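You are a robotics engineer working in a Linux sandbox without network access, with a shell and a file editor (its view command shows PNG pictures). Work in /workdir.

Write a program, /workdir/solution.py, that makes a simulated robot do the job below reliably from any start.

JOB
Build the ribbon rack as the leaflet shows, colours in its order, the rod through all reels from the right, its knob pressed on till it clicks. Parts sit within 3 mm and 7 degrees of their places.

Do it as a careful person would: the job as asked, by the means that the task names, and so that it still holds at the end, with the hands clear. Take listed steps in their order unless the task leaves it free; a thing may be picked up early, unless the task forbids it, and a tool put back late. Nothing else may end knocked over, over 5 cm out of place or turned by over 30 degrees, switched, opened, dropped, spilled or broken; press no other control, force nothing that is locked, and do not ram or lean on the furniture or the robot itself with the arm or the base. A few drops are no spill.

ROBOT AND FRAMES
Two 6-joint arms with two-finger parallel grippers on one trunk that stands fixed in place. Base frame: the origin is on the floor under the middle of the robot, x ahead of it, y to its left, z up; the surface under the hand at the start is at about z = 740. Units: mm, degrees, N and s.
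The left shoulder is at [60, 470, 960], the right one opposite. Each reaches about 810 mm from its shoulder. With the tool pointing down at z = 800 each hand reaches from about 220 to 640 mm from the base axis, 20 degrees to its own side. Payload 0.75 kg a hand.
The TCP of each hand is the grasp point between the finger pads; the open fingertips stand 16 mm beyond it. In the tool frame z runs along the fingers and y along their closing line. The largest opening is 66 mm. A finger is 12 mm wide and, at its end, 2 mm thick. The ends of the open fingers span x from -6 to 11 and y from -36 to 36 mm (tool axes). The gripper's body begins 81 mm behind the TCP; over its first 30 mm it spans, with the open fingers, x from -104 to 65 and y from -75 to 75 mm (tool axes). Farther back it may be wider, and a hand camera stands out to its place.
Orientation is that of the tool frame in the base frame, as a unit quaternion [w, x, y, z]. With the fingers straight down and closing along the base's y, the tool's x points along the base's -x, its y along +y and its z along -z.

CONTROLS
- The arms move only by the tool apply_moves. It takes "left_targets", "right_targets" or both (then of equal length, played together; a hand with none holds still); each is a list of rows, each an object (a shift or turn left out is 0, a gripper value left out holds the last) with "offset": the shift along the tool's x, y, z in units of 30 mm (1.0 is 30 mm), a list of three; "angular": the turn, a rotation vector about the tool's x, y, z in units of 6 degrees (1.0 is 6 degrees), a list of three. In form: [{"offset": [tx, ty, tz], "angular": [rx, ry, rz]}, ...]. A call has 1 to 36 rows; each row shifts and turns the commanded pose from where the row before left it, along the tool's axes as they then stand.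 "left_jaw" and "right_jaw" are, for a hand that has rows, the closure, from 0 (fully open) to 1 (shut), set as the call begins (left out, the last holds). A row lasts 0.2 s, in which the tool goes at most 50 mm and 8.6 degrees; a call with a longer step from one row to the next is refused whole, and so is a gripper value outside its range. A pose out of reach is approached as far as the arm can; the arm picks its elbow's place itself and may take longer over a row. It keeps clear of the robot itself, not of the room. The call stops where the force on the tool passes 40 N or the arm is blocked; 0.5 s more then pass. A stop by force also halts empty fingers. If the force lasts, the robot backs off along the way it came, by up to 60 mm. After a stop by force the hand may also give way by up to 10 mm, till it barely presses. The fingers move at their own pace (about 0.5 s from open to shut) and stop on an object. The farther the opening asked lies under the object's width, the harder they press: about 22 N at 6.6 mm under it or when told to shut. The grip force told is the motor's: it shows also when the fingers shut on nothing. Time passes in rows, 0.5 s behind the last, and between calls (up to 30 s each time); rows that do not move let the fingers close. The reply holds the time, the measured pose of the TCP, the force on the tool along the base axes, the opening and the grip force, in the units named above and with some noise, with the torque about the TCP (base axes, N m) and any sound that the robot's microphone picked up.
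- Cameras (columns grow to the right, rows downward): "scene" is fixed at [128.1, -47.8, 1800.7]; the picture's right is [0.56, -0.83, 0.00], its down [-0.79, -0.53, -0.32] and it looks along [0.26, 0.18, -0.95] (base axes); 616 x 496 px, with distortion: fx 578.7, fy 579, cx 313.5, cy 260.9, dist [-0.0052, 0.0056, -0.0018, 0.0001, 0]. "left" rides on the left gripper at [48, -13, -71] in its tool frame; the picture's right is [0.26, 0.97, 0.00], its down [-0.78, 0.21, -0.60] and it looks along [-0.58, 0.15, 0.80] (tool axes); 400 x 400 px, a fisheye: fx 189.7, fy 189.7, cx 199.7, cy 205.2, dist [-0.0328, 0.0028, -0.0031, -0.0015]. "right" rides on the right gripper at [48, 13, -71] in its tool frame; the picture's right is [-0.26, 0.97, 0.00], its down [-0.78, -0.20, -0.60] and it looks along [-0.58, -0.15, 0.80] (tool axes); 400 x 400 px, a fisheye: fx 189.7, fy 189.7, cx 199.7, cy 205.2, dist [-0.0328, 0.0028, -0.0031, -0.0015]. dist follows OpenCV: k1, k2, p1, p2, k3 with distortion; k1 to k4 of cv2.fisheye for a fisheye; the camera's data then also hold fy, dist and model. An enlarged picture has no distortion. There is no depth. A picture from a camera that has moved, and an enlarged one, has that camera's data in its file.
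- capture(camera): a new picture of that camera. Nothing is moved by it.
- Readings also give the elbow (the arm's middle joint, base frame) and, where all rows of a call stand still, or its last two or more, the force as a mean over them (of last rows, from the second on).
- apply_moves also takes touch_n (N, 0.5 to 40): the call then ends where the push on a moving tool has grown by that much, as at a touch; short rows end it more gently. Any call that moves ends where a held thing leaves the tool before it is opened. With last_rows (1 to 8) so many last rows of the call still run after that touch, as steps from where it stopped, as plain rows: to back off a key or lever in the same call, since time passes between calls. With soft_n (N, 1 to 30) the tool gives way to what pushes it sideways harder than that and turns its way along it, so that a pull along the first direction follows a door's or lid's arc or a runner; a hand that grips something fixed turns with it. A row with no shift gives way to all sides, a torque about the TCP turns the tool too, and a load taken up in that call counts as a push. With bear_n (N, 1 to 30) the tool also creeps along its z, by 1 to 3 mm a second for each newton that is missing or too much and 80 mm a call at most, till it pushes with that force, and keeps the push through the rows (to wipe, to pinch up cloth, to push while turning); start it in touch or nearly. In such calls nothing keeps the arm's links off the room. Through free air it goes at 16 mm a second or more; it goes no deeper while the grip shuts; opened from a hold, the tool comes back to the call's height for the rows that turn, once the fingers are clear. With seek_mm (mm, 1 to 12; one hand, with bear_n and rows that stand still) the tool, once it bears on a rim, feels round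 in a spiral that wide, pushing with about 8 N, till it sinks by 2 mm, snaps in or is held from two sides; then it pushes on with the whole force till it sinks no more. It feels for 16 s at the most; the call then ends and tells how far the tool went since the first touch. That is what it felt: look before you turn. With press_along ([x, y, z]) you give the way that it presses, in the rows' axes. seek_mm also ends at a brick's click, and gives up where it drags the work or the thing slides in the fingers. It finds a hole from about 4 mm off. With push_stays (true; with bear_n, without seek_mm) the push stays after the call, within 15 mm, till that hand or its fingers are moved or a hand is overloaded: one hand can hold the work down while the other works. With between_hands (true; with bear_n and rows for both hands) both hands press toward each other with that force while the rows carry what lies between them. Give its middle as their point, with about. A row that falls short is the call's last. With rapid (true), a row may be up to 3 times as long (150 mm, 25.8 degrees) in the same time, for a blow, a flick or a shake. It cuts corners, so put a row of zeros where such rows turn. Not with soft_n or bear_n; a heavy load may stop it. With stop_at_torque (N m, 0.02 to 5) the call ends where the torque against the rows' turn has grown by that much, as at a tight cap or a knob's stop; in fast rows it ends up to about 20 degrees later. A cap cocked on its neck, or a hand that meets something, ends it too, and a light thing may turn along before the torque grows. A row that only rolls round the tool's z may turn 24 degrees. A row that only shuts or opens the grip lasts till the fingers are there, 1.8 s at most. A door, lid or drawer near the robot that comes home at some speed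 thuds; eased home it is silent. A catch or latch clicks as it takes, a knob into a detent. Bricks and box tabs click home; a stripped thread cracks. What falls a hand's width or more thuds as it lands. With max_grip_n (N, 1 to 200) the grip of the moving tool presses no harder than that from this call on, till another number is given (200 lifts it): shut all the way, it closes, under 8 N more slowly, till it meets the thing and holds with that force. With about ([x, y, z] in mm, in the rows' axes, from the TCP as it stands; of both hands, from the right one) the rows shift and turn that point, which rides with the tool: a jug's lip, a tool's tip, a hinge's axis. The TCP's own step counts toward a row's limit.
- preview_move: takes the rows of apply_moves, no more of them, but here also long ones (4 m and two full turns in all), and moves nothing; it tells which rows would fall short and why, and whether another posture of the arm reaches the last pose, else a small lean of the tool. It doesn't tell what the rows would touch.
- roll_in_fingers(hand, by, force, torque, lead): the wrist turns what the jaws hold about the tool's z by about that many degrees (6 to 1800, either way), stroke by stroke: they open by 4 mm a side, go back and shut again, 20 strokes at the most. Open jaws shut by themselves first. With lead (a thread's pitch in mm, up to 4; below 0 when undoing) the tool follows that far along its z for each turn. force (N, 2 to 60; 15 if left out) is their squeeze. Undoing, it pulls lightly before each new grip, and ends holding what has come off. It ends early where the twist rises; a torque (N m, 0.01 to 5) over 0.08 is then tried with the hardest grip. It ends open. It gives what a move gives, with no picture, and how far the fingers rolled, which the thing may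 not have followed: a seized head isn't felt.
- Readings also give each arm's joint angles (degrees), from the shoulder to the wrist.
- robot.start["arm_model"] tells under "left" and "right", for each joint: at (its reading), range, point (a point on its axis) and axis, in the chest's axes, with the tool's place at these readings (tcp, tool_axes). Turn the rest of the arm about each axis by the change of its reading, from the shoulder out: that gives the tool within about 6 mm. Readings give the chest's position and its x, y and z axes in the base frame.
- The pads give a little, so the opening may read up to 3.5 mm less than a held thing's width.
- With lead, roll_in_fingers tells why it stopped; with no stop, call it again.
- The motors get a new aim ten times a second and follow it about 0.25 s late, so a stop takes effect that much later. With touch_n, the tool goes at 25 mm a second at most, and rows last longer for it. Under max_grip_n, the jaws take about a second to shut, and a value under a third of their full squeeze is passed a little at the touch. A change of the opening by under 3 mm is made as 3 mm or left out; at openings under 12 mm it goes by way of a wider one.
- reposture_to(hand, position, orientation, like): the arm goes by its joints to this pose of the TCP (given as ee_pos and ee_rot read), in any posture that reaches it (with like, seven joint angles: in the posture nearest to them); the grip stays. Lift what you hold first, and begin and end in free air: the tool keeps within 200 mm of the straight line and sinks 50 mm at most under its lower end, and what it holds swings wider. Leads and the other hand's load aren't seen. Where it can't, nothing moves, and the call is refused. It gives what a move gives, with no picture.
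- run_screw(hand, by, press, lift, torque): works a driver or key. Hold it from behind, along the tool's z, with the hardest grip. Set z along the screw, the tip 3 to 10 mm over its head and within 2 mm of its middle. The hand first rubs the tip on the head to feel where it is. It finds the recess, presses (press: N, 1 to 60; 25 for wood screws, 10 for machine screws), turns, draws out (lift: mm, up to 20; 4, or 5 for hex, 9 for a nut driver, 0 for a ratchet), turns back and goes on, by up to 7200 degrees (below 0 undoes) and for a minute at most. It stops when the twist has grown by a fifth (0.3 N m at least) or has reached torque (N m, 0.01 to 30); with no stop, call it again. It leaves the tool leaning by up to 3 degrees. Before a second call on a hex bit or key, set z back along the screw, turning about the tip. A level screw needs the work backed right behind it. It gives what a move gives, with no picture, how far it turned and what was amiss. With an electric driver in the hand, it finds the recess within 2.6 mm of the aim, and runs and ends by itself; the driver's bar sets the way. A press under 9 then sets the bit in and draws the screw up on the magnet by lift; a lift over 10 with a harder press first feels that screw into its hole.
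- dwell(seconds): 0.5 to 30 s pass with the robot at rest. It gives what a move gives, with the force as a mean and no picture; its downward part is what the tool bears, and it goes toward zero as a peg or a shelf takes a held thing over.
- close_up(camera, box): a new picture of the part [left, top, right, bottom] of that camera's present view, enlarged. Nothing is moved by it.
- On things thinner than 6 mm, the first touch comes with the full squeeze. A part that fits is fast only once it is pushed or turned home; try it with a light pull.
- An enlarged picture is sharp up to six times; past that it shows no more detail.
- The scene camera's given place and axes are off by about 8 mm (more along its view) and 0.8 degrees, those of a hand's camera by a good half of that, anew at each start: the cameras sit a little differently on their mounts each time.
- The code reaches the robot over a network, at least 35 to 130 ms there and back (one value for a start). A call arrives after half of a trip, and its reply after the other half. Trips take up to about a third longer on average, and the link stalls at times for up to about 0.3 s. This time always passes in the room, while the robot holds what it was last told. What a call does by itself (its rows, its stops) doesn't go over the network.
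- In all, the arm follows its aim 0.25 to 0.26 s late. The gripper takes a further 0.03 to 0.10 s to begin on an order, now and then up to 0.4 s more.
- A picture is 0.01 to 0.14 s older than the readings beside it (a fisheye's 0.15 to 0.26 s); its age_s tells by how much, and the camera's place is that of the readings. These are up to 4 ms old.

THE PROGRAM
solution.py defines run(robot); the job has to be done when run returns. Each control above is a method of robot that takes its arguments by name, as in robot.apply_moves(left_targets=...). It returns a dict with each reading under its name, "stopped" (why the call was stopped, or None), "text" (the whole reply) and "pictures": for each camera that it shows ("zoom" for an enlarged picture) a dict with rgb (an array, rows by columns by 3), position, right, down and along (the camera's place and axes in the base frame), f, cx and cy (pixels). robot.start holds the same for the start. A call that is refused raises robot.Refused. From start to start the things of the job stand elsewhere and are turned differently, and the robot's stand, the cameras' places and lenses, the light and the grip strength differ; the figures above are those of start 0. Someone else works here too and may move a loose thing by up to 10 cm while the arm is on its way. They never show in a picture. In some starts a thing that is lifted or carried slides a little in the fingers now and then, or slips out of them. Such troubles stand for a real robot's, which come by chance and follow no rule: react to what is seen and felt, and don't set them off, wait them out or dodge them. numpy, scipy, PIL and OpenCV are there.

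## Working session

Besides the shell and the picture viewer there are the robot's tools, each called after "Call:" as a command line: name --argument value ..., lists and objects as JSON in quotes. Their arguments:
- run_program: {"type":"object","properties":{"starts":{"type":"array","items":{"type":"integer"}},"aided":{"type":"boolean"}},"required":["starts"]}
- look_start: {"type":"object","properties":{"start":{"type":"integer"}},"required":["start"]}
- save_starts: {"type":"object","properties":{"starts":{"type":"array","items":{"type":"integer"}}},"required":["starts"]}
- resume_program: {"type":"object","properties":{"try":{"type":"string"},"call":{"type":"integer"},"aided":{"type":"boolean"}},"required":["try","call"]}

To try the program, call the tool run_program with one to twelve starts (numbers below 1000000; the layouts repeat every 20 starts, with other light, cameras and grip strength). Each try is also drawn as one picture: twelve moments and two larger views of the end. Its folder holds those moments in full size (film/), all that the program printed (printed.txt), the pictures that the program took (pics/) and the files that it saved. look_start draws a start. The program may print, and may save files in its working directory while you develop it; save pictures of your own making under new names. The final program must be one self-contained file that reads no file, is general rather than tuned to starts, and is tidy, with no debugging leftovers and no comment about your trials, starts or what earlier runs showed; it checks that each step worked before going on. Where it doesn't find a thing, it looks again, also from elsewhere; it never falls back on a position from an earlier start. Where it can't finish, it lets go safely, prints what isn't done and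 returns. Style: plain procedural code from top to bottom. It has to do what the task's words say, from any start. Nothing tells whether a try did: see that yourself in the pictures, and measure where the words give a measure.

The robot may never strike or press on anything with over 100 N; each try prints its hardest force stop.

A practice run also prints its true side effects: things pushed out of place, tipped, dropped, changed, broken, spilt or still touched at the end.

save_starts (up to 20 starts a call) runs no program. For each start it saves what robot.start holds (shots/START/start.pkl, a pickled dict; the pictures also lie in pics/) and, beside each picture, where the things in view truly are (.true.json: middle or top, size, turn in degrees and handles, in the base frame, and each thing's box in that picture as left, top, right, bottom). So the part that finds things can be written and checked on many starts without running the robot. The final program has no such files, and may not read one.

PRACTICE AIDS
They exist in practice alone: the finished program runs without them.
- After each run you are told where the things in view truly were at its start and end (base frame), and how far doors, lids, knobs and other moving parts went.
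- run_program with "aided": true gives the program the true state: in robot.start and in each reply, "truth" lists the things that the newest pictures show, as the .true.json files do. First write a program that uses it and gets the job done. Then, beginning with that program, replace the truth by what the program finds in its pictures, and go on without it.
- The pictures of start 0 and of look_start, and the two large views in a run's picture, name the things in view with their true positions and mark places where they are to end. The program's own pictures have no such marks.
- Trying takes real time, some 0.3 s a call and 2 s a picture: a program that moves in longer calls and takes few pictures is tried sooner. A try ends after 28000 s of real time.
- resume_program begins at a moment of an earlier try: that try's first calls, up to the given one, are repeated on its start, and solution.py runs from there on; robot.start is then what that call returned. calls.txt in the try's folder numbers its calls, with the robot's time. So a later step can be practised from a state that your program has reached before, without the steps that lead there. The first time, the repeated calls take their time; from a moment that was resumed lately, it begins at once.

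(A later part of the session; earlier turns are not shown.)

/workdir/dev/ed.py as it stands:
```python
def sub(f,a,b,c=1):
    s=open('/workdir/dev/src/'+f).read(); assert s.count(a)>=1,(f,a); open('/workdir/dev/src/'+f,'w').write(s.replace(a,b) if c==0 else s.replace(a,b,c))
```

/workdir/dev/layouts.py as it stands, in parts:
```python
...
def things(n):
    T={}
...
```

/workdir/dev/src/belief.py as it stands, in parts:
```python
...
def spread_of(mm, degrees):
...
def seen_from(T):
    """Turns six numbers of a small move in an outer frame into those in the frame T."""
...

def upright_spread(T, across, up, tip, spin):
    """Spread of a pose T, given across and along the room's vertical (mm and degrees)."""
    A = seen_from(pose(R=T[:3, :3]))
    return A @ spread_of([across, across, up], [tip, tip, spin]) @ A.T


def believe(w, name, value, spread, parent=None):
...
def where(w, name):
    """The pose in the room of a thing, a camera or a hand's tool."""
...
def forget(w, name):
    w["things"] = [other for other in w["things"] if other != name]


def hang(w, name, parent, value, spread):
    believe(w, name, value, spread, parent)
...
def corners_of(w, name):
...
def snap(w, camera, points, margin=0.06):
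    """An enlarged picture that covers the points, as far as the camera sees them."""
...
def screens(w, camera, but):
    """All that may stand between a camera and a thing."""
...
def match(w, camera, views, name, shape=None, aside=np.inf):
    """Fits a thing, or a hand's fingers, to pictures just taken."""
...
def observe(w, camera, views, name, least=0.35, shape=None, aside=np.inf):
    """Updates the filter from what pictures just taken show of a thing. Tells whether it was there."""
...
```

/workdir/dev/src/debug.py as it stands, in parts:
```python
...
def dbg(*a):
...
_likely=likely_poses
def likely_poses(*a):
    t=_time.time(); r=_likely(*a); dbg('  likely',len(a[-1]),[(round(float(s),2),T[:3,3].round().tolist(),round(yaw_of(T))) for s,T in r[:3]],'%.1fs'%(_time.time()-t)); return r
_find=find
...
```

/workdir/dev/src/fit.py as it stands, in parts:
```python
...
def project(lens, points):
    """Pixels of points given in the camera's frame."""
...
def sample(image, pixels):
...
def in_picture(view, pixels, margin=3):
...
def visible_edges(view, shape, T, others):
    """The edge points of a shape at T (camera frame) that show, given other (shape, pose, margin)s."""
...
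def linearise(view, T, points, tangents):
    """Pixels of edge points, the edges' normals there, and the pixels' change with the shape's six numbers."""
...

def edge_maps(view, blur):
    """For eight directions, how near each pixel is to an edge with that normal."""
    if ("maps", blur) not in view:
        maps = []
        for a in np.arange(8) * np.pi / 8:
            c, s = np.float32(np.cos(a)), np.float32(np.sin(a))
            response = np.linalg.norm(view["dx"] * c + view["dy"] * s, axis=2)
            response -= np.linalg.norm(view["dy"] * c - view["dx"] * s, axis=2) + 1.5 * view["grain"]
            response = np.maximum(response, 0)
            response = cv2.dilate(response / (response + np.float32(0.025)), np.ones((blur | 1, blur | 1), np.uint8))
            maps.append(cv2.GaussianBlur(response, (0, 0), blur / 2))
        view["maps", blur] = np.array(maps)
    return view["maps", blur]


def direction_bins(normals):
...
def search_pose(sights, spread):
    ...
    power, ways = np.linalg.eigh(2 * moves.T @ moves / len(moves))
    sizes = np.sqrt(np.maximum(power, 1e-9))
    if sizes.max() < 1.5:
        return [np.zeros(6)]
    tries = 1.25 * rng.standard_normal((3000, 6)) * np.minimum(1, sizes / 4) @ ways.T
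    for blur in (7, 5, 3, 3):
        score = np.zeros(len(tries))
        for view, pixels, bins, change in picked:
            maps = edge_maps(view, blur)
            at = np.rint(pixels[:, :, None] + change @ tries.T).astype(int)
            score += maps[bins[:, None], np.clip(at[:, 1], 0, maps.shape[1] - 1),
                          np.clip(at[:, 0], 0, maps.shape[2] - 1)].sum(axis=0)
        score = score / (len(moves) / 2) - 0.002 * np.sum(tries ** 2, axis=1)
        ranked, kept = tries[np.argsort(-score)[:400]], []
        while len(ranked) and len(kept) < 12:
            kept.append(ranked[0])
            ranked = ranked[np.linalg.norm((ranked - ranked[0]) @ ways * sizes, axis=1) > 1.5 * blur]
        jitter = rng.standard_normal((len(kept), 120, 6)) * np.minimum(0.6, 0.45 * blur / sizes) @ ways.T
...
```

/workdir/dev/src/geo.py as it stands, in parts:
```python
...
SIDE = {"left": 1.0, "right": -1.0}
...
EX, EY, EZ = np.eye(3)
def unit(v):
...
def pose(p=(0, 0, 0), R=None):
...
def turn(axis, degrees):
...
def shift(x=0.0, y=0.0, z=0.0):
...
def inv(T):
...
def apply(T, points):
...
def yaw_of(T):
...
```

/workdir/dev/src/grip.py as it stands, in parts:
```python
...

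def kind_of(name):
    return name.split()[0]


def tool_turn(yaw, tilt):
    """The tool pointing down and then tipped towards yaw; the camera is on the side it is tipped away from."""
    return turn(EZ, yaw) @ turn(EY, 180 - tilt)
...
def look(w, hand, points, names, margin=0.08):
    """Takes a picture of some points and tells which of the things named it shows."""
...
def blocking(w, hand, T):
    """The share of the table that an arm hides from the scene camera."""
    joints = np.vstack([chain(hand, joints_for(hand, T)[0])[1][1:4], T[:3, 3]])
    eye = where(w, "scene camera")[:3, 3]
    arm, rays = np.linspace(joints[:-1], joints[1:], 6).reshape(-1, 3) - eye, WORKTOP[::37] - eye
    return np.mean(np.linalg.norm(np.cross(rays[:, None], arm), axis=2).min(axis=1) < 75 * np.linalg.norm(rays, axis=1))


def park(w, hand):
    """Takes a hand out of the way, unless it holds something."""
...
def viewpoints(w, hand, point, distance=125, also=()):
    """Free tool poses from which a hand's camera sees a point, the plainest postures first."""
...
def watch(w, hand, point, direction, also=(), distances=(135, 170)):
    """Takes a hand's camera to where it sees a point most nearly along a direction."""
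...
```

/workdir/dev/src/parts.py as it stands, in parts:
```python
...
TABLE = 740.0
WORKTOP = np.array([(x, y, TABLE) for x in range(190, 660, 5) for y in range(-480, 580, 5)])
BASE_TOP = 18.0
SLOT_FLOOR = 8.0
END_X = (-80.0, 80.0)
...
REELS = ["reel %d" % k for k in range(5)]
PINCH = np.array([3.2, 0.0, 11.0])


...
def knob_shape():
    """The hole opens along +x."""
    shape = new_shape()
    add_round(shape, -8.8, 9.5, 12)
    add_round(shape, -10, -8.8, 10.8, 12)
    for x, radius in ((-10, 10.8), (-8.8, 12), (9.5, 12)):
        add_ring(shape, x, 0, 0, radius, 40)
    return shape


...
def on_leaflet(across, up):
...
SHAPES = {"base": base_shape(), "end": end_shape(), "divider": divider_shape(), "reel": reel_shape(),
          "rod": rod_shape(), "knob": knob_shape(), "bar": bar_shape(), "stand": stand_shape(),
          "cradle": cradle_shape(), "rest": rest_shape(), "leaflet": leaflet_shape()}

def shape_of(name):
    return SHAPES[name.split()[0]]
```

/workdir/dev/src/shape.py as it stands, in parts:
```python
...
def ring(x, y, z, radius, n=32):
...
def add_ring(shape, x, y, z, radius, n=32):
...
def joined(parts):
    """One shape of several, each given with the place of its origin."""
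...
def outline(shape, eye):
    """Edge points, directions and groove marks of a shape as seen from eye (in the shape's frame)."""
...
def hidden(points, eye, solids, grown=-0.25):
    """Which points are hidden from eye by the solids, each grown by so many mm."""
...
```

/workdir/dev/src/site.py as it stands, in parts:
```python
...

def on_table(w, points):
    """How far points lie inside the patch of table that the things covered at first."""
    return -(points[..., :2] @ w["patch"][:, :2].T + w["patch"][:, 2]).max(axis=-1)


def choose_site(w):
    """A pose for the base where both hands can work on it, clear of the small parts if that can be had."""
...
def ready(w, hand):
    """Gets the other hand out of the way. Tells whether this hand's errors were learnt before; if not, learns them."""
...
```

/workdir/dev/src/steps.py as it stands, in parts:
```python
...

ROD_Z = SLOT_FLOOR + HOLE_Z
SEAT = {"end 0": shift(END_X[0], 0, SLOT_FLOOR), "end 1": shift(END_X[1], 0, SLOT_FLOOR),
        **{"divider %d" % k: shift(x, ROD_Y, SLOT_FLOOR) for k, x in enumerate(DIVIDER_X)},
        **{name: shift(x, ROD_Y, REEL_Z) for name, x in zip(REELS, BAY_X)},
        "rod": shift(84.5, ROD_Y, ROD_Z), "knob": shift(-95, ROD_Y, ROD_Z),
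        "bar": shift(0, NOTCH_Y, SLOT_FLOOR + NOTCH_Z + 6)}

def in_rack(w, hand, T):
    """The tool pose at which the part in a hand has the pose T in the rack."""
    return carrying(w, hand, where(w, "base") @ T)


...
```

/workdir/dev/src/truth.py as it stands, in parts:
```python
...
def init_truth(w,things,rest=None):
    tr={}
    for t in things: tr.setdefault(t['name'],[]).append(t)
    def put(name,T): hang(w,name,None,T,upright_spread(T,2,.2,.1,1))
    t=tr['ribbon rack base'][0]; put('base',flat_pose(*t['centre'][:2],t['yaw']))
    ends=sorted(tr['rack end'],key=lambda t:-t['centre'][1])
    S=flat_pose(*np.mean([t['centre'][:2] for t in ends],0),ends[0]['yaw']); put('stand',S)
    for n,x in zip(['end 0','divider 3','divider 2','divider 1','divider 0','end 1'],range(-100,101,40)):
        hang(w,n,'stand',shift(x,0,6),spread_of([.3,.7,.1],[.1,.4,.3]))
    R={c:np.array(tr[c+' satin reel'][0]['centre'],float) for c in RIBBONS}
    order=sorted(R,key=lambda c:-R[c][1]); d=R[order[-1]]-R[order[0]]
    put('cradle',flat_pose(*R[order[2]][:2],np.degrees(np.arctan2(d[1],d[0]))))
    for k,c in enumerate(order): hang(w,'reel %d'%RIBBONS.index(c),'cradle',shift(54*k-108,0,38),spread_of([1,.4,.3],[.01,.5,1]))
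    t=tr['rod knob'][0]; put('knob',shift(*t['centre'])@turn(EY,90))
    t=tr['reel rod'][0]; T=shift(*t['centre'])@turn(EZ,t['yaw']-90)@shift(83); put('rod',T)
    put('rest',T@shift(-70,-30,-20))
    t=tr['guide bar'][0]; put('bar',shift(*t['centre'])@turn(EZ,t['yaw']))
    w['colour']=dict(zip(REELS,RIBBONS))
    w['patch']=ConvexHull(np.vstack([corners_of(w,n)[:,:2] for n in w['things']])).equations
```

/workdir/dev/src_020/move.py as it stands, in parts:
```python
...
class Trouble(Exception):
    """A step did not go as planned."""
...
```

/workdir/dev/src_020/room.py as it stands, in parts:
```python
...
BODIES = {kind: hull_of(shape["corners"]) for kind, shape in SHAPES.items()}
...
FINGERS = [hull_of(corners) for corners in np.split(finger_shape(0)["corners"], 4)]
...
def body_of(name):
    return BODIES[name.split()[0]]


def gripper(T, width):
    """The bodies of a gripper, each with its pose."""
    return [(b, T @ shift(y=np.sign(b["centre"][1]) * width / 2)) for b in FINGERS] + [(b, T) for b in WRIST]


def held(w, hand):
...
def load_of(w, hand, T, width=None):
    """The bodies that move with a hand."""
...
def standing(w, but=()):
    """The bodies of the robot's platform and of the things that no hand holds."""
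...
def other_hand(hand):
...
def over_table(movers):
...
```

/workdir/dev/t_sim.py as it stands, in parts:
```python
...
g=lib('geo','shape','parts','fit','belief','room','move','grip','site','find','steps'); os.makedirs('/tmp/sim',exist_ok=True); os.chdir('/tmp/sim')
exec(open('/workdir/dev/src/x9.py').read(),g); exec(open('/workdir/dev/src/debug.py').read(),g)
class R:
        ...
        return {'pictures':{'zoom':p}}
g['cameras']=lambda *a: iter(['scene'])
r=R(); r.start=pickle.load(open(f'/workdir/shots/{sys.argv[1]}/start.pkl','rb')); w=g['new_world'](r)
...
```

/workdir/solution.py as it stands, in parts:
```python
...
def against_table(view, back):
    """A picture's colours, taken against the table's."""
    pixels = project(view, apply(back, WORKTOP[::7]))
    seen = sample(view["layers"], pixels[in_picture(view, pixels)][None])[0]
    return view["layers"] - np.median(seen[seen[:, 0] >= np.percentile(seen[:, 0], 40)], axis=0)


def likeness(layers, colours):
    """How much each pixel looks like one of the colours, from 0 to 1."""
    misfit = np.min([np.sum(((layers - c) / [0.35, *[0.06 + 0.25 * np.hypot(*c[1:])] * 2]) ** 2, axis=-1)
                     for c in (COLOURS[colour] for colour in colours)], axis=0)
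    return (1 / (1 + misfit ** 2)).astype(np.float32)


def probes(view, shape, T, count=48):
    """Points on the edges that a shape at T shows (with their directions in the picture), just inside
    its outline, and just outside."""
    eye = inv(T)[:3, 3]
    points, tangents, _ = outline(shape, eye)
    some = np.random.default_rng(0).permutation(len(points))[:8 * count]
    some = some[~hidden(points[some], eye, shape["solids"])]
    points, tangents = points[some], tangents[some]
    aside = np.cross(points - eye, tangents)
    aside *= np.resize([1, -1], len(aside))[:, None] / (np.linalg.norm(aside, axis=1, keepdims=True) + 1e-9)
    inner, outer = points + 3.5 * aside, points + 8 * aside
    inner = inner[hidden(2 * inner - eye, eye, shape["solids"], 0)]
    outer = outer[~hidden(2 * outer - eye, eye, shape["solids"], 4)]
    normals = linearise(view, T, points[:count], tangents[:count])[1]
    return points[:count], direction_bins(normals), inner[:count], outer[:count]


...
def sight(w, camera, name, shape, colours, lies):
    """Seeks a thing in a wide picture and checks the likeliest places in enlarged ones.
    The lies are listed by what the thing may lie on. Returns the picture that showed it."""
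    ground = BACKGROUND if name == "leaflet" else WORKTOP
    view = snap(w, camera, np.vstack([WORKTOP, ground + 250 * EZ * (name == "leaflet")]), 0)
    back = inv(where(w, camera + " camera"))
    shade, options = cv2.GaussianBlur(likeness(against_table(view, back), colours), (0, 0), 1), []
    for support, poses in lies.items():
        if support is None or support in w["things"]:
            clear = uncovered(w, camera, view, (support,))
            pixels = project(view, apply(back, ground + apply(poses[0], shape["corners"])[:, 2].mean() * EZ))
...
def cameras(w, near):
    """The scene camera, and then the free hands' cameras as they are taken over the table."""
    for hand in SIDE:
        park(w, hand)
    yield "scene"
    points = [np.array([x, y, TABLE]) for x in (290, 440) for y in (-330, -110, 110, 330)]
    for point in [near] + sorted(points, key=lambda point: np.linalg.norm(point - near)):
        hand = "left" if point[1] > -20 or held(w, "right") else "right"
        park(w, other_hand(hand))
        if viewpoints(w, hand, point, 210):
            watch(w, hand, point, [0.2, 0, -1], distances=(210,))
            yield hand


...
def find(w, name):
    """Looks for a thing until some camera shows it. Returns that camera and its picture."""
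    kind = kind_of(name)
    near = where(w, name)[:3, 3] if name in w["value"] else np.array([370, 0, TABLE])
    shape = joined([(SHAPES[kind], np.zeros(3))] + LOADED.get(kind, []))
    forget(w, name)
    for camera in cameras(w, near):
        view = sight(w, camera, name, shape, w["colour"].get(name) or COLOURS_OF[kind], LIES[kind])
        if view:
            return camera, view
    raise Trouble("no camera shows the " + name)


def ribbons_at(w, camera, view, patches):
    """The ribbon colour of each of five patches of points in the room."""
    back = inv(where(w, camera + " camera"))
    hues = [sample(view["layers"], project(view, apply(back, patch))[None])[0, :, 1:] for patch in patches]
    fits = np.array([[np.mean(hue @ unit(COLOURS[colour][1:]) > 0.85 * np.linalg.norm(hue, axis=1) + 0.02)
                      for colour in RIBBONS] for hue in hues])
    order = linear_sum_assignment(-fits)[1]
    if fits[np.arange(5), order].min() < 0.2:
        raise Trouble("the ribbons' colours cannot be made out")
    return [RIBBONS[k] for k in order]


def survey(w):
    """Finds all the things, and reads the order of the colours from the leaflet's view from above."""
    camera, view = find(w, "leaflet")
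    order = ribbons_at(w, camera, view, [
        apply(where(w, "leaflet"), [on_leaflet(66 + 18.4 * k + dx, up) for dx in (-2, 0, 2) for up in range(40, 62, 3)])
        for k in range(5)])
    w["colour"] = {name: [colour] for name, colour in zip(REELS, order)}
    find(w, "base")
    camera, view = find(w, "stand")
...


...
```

View /workdir/dev/v.png

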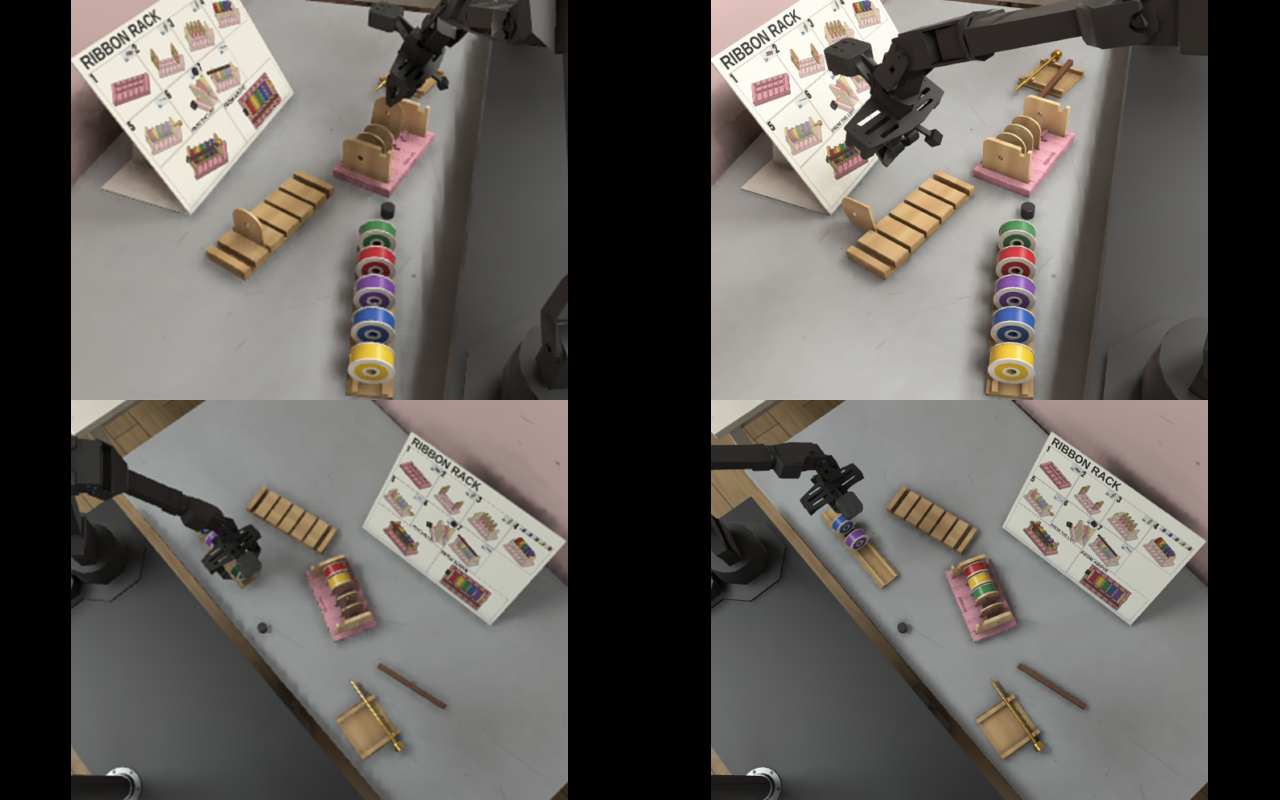

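```bash
cd /workdir/dev; cat > src/find.py <<'E'


# ---------------------------------------------------------------- finding things
# A colour is its brightness and its two colour differences, each against the table's, and how far
# its brightness may stray.

COLOURS = {"pink": (0.08, 0.35, 0.06, 0.35), "wood": (-0.25, 0.21, 0.3, 0.4), "gold": (-0.2, 0.22, 0.42, 0.4),
           "brown": (-0.55, 0.31, 0.25, 0.3), "black": (-0.85, 0.02, 0, 0.35), "white": (0.3, 0.015, 0.04, 0.17),
           "grey": (0, 0, 0, 0.3), "red": (-0.4, 1.1, 0.3, 0.4), "yellow": (-0.05, 0.19, 0.77, 0.4),
           "green": (-0.34, -0.54, 0.11, 0.4), "blue": (-0.34, -0.33, -0.5, 0.4), "purple": (-0.23, 0.39, -0.31, 0.4)}
RIBBONS = ["red", "yellow", "green", "blue", "purple"]
COLOURS_OF = {"leaflet": ["white"], "base": ["pink"], "knob": ["black"], "bar": ["brown"], "rod": ["gold"], "reel": RIBBONS}
BACKGROUND = np.array([(x, y, TABLE) for x in range(550, 900, 10) for y in range(-300, 400, 10)])
STABLE = {"end": [shift(), turn(EY, 90), turn(EY, -90), turn(EX, 90), turn(EX, -90), turn(EX, 180)],
          "divider": [shift(), turn(EY, 90), turn(EX, 90)], "reel": [shift(), turn(EY, 90)],
          "knob": [turn(EY, 90), turn(EY, -90), shift()], "rod": [turn(EY, -2.6)]}


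def stable_lies(kind, step):
    """The ways in which a thing can lie on a level surface, with its middle at the origin."""
    yaws = np.arange(-130, -50, step) if kind == "leaflet" else np.arange(0, 360, step)
    return [turn(EZ, yaw) @ lie @ pose(-BODIES[kind]["centre"]) for lie in STABLE.get(kind, [shift()]) for yaw in yaws]


def tumbled_lies(kind, step):
    """The ways in which a fallen part can lean on other things."""
    most = 20 if kind in ("rod", "bar") else 88
    return [turn(EZ, yaw) @ turn(EY, pitch) @ turn(EX, roll) @ pose(-BODIES[kind]["centre"])
            for pitch in np.arange(-most if kind in ("end", "knob", "rod") else 0, most, step)
            for yaw in np.arange(0, 360, step / np.cos(np.radians(pitch)))
            for roll in (np.arange(0, 360, step) if kind in ("end", "divider") else [0])]


def against_table(view, back):
    """A picture's colours, taken against the table's."""
    pixels = project(view, apply(back, WORKTOP[::7]))
    seen = sample(view["layers"], pixels[in_picture(view, pixels)][None])[0]
    return view["layers"] - np.median(seen[seen[:, 0] >= np.percentile(seen[:, 0], 40)], axis=0)


def likeness(layers, colours):
    """How much each pixel looks like one of the colours, from 0 to 1."""
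    misfits = []
    for light, a, b, stray in (COLOURS[colour] for colour in colours):
        hue = 0.06 + 0.25 * np.hypot(a, b)
        misfits.append(np.sum(((layers - [light, a, b]) / [stray, hue, hue]) ** 2, axis=-1))
    return cv2.GaussianBlur((1 / (1 + np.min(misfits, axis=0) ** 2)).astype(np.float32), (0, 0), 1)


def relief(w):
    """How high the known things stand over each spot of the worktop."""
    top = np.zeros(len(WORKTOP))
    for name in set(w["things"]) - {"leaflet", *(held(w, hand) for hand in SIDE)}:
        back = inv(where(w, name))
        for planes, _, _ in shape_of(name)["solids"]:
            rate = planes[:, :3] @ back[:3, 2]
            rate[np.abs(rate) < 1e-6] = 1e-6
            levels = -(apply(back, WORKTOP) @ planes[:, :3].T + planes[:, 3]) / rate
            high, low = levels[:, rate > 0].min(axis=1), levels[:, rate < 0].max(axis=1)
            top = np.where(high > low, np.maximum(top, high), top)
    return top.reshape(WORKTOP_CELLS)


def map_at(chart, points):
    """The values that a map of the worktop has under some points."""
    cells = np.rint((points[..., :2] - WORKTOP[0, :2]) / 5).astype(int)
    return chart[np.clip(cells[..., 0], 0, chart.shape[0] - 1), np.clip(cells[..., 1], 0, chart.shape[1] - 1)]


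def unexplained(w, camera, view):
    """Which pixels show nothing that is known already, and the edges that nothing known accounts for."""
    back, clear = inv(where(w, camera + " camera")), np.ones(view["light"].shape, np.float32)
    hands = [load_of(w, hand, where(w, hand))[:len(FINGERS) if hand == camera else None] for hand in SIDE]
    for body, T in standing(w) + hands[0] + hands[1]:
        seen = apply(back @ T, body["skin"])
        seen = seen[seen[:, 2] > 0.3 * np.linalg.norm(seen, axis=1)]
        if len(seen) > 2:
            cv2.fillConvexPoly(clear, cv2.convexHull(project(view, seen).astype(np.int32)), 0)
    known = np.zeros((8,) + clear.shape, np.uint8)
    for name in w["things"]:
        T = back @ where(w, name)
        points, tangents, _ = visible_edges(view, shape_of(name), T, screens(w, camera, name))
        pixels, normals, _ = linearise(view, T, points, tangents)
        for k in (-1, 0, 1):
            known[(direction_bins(normals) + k) % 8, *np.rint(pixels[:, ::-1].T).astype(int)] = 1
    return clear, edge_maps(view, 5, [1 - cv2.dilate(layer, np.ones((5, 5), np.uint8)) for layer in known])


def probes(view, shape, T, count=48):
    """Points on the edges that a shape at T shows (with their directions in the picture), just inside
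    its outline, and just outside."""
    eye = inv(T)[:3, 3]
    points, tangents, _ = outline(shape, eye)
    some = np.random.default_rng(0).permutation(len(points))[:8 * count]
    some = some[~hidden(points[some], eye, shape["solids"])]
    points, tangents = points[some], tangents[some]
    aside = np.cross(points - eye, tangents)
    aside *= np.resize([1, -1, 1.7, -1.7, 2.6, -2.6], len(aside))[:, None] / (np.linalg.norm(aside, axis=1, keepdims=True) + 1e-9)
    inner, outer = points + 3.5 * aside, points + 5.5 * aside
    inner = inner[hidden(2 * inner - eye, eye, shape["solids"], 0)]
    outer = outer[~hidden(2 * outer - eye, eye, shape["solids"], 4)]
    normals = linearise(view, T, points[:count], tangents[:count])[1]
    return points[:count], direction_bins(normals), inner[:count], outer[:count]


def mean_under(view, seen, image, *layer):
    """The mean of an image under each row of points (camera frame)."""
    pixels = project(view, seen)
    inside = in_picture(view, pixels, 0)
    columns, rows = np.rint(np.moveaxis(pixels, 2, 0) * inside).astype(int)
    return (image[(*layer, rows, columns)] * inside).sum(axis=1) / np.maximum(inside.sum(axis=1), 0.7 * seen.shape[1] + 1)


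def likely_poses(view, back, shape, skin, lies, spots, heights, shade, clear, edges):
    """The poses, each a lie set down over a spot, in which a shape best covers its colour and lies on edges."""
    rise = -apply(lies[0], skin)[:, 2].min() + map_at(heights, spots)
    filling, around = shade * (0.6 + 0.4 * clear), shade * clear
    spots = spots[mean_under(view, apply(back, spots + np.outer(rise, EZ))[:, None], cv2.dilate(cv2.blur(filling, (5, 5)), np.ones((9, 9)))) > 0.2]
    found, tiles = [], np.unique(spots[:, :2] // 200, axis=0, return_inverse=True)[1].ravel()
    for tile in np.unique(tiles):
        for lie in lies:
            near, feet = spots[tiles == tile], apply(lie, skin)
            near[:, 2] += (map_at(heights, near[:, None] + feet) - feet[:, 2]).max(axis=1)
            on, bins, inner, outer = probes(view, shape, back @ pose(near.mean(axis=0)) @ lie)
            on, inner, outer = (apply(back, near)[:, None] + apply(lie, p) @ back[:3, :3].T for p in (on, inner, outer))
            score = (mean_under(view, inner, filling) - 0.8 * mean_under(view, outer, around)) * (0.2 + mean_under(view, on, edges, bins))
            found += [(score[k], pose(near[k]) @ lie) for k in np.argsort(-score)[:2]]
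    return found


def best_fit(w, camera, view, name, parent, options, shape=None, aside=np.inf, least=0.35):
    """Tries a thing in several poses, each with its spread, and keeps the one that the picture shows best."""
    merits = []
    for T, spread in options:
        hang(w, name, parent, T, spread)
        fit = match(w, camera, [view], name, shape, aside)
        merits.append(fit["match"] - 0.003 * np.linalg.slogdet(spread)[1] if fit else -np.inf)
    hang(w, name, parent, *options[int(np.argmax(merits))])
    return observe(w, camera, [view], name, least, shape, aside)


def sight(w, camera, name, shape, colours, fell_at):
    """Seeks a thing in a wide picture and checks the likeliest places in enlarged ones.
    Returns the picture that showed it."""
    kind, body = kind_of(name), body_of(name)
    ground = BACKGROUND if kind == "leaflet" else WORKTOP
    view = snap(w, camera, np.vstack([WORKTOP, ground + body["half"][2] * 2 * EZ]), 0)
    for other in ("stand", "base", "rest"):
        if other in w["things"]:
            observe(w, camera, [view], other, 0.45)
    back, step = inv(where(w, camera + " camera")), np.clip(650 / np.linalg.norm(body["half"]), 4, 20)
    scene = (relief(w), likeness(against_table(view, back), colours), *unexplained(w, camera, view))
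    skin = np.unique(np.vstack([shape["corners"], body["skin"][::5]]).round(1), axis=0) if name in SEAT else body["skin"][:8]
    options = [(score + 0.03, T, True) for score, T in likely_poses(view, back, shape, skin, stable_lies(kind, step), ground, *scene)]
    if fell_at is not None:
        spots = ground[np.linalg.norm((ground - fell_at)[:, :2], axis=1) < 130]
        options += [(score, T, False) for score, T in likely_poses(view, back, shape, skin, tumbled_lies(kind, 1.2 * step), spots, *scene)]
    options = sorted((option for option in options if option[0] > 0.2), key=lambda option: -option[0])[:400]
    flip = pose(body["centre"]) @ turn(EZ, 180) @ pose(-body["centre"])
    for _ in range(3):
        if not options:
            break
        middle, tries = apply(options[0][1], body["centre"]), []
        here = [np.linalg.norm(apply(T, body["centre"]) - middle) < 45 for _, T, _ in options]
        for (_, T, stable), near in zip(options, here):
            if near and len(tries) < (4 if fell_at is None else 20) and all(np.abs(apply(T, skin) - apply(U, skin)).max() > 9 for U, _ in tries):
                level = stable and name != "leaflet" and (over_table([(body, T)]) < 1 or name == "bar")
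                tries += [(U, upright_spread(U, 60, *((0.3, 0.1) if level else (6, 1 if stable else 7)), 0.6 * step, body["centre"]))
                          for U in (T, T @ flip)[:1 if name == "leaflet" else 2]]
        options = [option for option, near in zip(options, here) if not near]
        zoom = snap(w, camera, apply(tries[0][0], shape["corners"]), 0.025 if camera == "scene" else 0.1)
        if best_fit(w, camera, zoom, name, None, tries, shape, 8, 0.47) and not any(
                np.linalg.norm(middle_of(w, other) - middle_of(w, name)) < 8 for other in w["things"] if other != name):
            return zoom
        forget(w, name)
    return None


def cameras(w, near, direction):
    """The scene camera, and then the free hands' cameras as they are taken over the table."""
    for hand in SIDE:
        park(w, hand)
    yield "scene"
    points = [np.array([x, y, TABLE]) for x in (290, 440) for y in (-330, -110, 110, 330)]
    for point in [near] + sorted(points, key=lambda point: np.linalg.norm(point - near)):
        hand = "left" if point[1] > -20 else "right"
        if not held(w, hand) and viewpoints(w, hand, point, 210):
            park(w, other_hand(hand))
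            watch(w, hand, point, direction, distances=(210,))
            yield hand


def confirm(w, name):
    """Looks at a fallen part from two sides. Tells whether it is there."""
    point = middle_of(w, name)
    hand = max(SIDE, key=lambda hand: len(viewpoints(w, hand, point, 170)) * (not held(w, hand)))
    ready(w, hand)
    seen = []
    for side in (1, -1):
        watch(w, hand, point, where(w, name)[:3, 0] * side * [1, 1, 0] + [0.3, 0.3 * side, -1.3])
        around = [other for other in ("stand", "base", "cradle", "rest") if np.linalg.norm(middle_of(w, other) - point) < 170]
        seen.append(look(w, hand, corners_of(w, name), around + [name], 0.25)[-1])
    return any(seen)


def find(w, name):
    """Looks for a thing, with all that stands on it, until a camera shows it. Returns that camera and its picture."""
    load = [other for other in w["parent"] if w["parent"][other] == name]
    shape = joined([(shape_of(name), np.zeros(3))] + [(shape_of(other), w["value"][other][:3, 3]) for other in load])
    colours = [c for other in [name] + load for c in w["colour"].get(other) or COLOURS_OF.get(kind_of(other), ["wood"])]
    fell_at = middle_of(w, name) if name in SEAT and name in w["value"] else None
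    near = middle_of(w, name) * [1, 1, 0] + TABLE * EZ if name in w["value"] else np.array([370, 0, TABLE])
    forget(w, name)
    for camera in cameras(w, near, [1 if name == "leaflet" else 0.2, 0, -1]):
        view = sight(w, camera, name, shape, colours, fell_at)
        if view and (fell_at is None or confirm(w, name)):
            w["things"] += load
            return camera, view
        forget(w, name)
    raise Trouble("no camera shows the " + name)


def ribbons_at(w, camera, view, patches):
    """The ribbon colour of each of five patches of points in the room."""
    back = inv(where(w, camera + " camera"))
    hues = [sample(view["layers"], project(view, apply(back, patch))[None])[0, :, 1:] for patch in patches]
    fits = np.array([[np.mean(hue @ unit(COLOURS[colour][1:3]) > 0.85 * np.linalg.norm(hue, axis=1) + 0.02)
                      for colour in RIBBONS] for hue in hues])
    order = linear_sum_assignment(-fits)[1]
    if fits[np.arange(5), order].min() < 0.2:
        raise Trouble("the ribbons' colours cannot be made out")
    return [RIBBONS[k] for k in order]


def map_table(w):
    """Maps how far each spot lies inside what is surely table: what looks like it, and what lies between the things."""
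    view, back = snap(w, "scene", WORKTOP, 0), inv(where(w, "scene camera"))
    bare = mean_under(view, apply(back, WORKTOP)[:, None], likeness(against_table(view, back), ["grey"])) > 0.3
    fence = ConvexHull(np.vstack([corners_of(w, name)[:, :2] for name in w["things"]])).equations
    table = bare | ((WORKTOP[:, :2] @ fence[:, :2].T + fence[:, 2]).max(axis=1) < 0)
    table = cv2.morphologyEx(table.reshape(WORKTOP_CELLS).astype(np.uint8), cv2.MORPH_CLOSE, np.ones((5, 5), np.uint8))
    w["table"] = 5 * cv2.distanceTransform(np.pad(table, 1), cv2.DIST_L2, 3)[1:-1, 1:-1]


def survey(w):
    """Finds all the things, and reads the order of the colours from the leaflet's view from above."""
    camera, view = find(w, "leaflet")
    stripes = [[on_leaflet(66 + 18.4 * k + dx, up) for dx in (-2, 0, 2) for up in range(40, 62, 3)] for k in range(5)]
    order = ribbons_at(w, camera, view, apply(where(w, "leaflet"), stripes))
    in_slot, on_rails = spread_of([0.3, 0.7, 0.1], [0.1, 0.4, 0.3]), spread_of([1.5, 0.4, 0.3], [0.01, 0.5, 1])
    for name, x in zip(("end 0", "divider 3", "divider 2", "divider 1", "divider 0", "end 1"), range(-100, 101, 40)):
        believe(w, name, shift(x, 0, 6), in_slot, "stand")
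    places = [shift(x, 0, 38) for x in range(-108, 109, 54)]
    for name, T in zip(REELS, places):
        believe(w, name, T, on_rails, "cradle")
    believe(w, "rod", shift(70, 30, 20), spread_of([3, 2, 0.3], [0.01, 0.2, 1.5]), "rest")
    find(w, "base")
    camera, view = find(w, "stand")
    for name in ("end 0", "end 1"):
        best_fit(w, camera, view, name, "stand", [(w["value"][name] @ turn(EZ, a), in_slot) for a in (0, 180)])
    camera, view = find(w, "cradle")
    bands = [apply(where(w, "cradle") @ T, ring(0, 0, 0, 27.5, 48)[6:19]) for T in places]
    for colour, T in zip(ribbons_at(w, camera, view, bands), places):
        hang(w, REELS[order.index(colour)], "cradle", T, on_rails)
    w["colour"] = {name: [colour] for name, colour in zip(REELS, order)}
    camera, view = find(w, "rest")
    observe(w, camera, [view], "rod")
    find(w, "bar")
    find(w, "knob")
    map_table(w)
E
python3 - <<'E'
from ed import sub
sub('parts.py','BASE_TOP = 18.0\n','WORKTOP_CELLS = (94, 212)\nBASE_TOP = 18.0\n')
s=open('src/steps.py').read()
a=s.index('ROD_Z = SLOT'); b=s.index('def in_rack')
seat=s[a:b]; open('src/steps.py','w').write(s[:a]+s[b:])
sub('parts.py','PINCH = np.array([3.2, 0.0, 11.0])\n','PINCH = np.array([3.2, 0.0, 11.0])\n'+seat.rstrip('\n')+'\n')
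sub('parts.py','''def shape_of(name):
    return SHAPES[name.split()[0]]''','''def kind_of(name):
    return name.split()[0]


def shape_of(name):
    return SHAPES[kind_of(name)]''')
sub('parts.py','((-10, 10.8), (-8.8, 12), (9.5, 12)):\n        add_ring(shape, x, 0, 0, radius, 40)','((-10, 10.8), (-8.8, 12), (9.5, 12)):\n        add_ring(shape, x, 0, 0, radius, 40)\n    add_ring(shape, 9.5, 0, 0, 4.5, 16)')
sub('grip.py','''def kind_of(name):
    return name.split()[0]


''','')
sub('room.py','BODIES[name.split()[0]]','BODIES[kind_of(name)]')
sub('room.py','def gripper(T, width):','''def middle_of(w, name):
    return apply(where(w, name), body_of(name)["centre"])


def gripper(T, width):''')
sub('fit.py','''def edge_maps(view, blur):
    """For eight directions, how near each pixel is to an edge with that normal."""
    if ("maps", blur) not in view:
        maps = []
        for a in np.arange(8) * np.pi / 8:
            c, s = np.float32(np.cos(a)), np.float32(np.sin(a))
            response = np.linalg.norm(view["dx"] * c + view["dy"] * s, axis=2)
            response -= np.linalg.norm(view["dy"] * c - view["dx"] * s, axis=2) + 1.5 * view["grain"]
            response = np.maximum(response, 0)
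            response = cv2.dilate(response / (response + np.float32(0.025)), np.ones((blur | 1, blur | 1), np.uint8))
            maps.append(cv2.GaussianBlur(response, (0, 0), blur / 2))
        view["maps", blur] = np.array(maps)
    return view["maps", blur]
''','''def edge_maps(view, blur, masks=(1,) * 8):
    """For eight directions, how near each pixel is to an edge with that normal."""
    maps = []
    for a, mask in zip(np.arange(8) * np.pi / 8, masks):
        c, s = np.float32(np.cos(a)), np.float32(np.sin(a))
        response = np.linalg.norm(view["dx"] * c + view["dy"] * s, axis=2)
        response -= np.linalg.norm(view["dy"] * c - view["dx"] * s, axis=2) + 1.5 * view["grain"]
        response = np.maximum(response, 0) * mask
        response = cv2.dilate(response / (response + np.float32(0.025)), np.ones((blur, blur), np.uint8))
        maps.append(cv2.GaussianBlur(response, (0, 0), blur / 2))
    return np.array(maps)
''')
sub('fit.py','''            maps = edge_maps(view, blur)
''','''            if blur not in view:
                view[blur] = edge_maps(view, blur)
            maps = view[blur]
''')
sub('belief.py','''def upright_spread(T, across, up, tip, spin):
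    """Spread of a pose T, given across and along the room's vertical (mm and degrees)."""
    A = seen_from(pose(R=T[:3, :3]))''','''def upright_spread(T, across, up, tip, spin, about=(0, 0, 0)):
    """Spread of a pose T, given across and along the room's vertical (mm and degrees)."""
    A = seen_from(pose(R=T[:3, :3]) @ pose(-np.asarray(about)))''')
sub('belief.py','''    w["things"] = [other for other in w["things"] if other != name]


def hang''','''    """Leaves a thing, and all that stands on it, out of the known things."""
    w["things"] = [other for other in w["things"] if name not in (other, w["parent"][other])]


def hang''')
sub('site.py','''def on_table(w, points):
    """How far points lie inside the patch of table that the things covered at first."""
    return -(points[..., :2] @ w["patch"][:, :2].T + w["patch"][:, 2]).max(axis=-1)


''','')
sub('debug.py','''    t=_time.time(); r=_likely(*a); dbg('  likely',len(a[-1]),[(round(float(s),2),T[:3,3].round().tolist(),round(yaw_of(T))) for s,T in r[:3]],'%.1fs'%(_time.time()-t)); return r''','''    t=_time.time(); r=_likely(*a); dbg('  likely',len(a[4]),[(round(float(s),2),T[:3,3].round().tolist(),round(yaw_of(T))) for s,T in sorted(r,key=lambda o:-o[0])[:3]],'%.1fs'%(_time.time()-t)); return r''')
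E
sed -i 's/^exec(open(.\/workdir\/dev\/src\/x9.py.).read(),g)/exec(open("\/workdir\/dev\/src\/x9.py").read(),g)/' t_sim.py
sed -i 's/0.47) and not any/LEAST) and not any/' src/find.py; sed -i "s/^g\['cameras'\]/g['LEAST']=.3; g['cameras']/" t_sim.py; time python3 t_sim.py 6; grep -v match /tmp/sim/log.txt | cut -c1-200;  sed -i 's/LEAST) and not any/0.47) and not any/' src/find.py; python3 --version
```

```text
no camera shows the base
{}
{'reel 0': np.float64(-108.0), 'reel 1': np.float64(-54.0), 'reel 2': np.float64(0.0), 'reel 3': np.float64(54.0), 'reel 4': np.float64(108.0)}
[0] FIND leaflet
[0]   likely 20 [(0.6, [640.0, -96.0, 740.0], -86), (0.5, [650.0, -106.0, 740.0], -86), (0.49, [641.0, -101.0, 740.0], -82)] 0.7s
[0] FOUND leaflet scene [611.  -99.4 745.7] yaw -82.5 up [-0.03  0.02  1.  ]
[0] FIND base
[0]   likely 65 [(0.39, [460.0, -60.0, 740.0], 67), (0.39, [455.0, -60.0, 740.0], 67), (0.39, [455.0, -60.0, 740.0], 73)] 2.1s
Python 3.13.15
real	0m10.816s
user	0m10.211s
sys	0m0.530s
```

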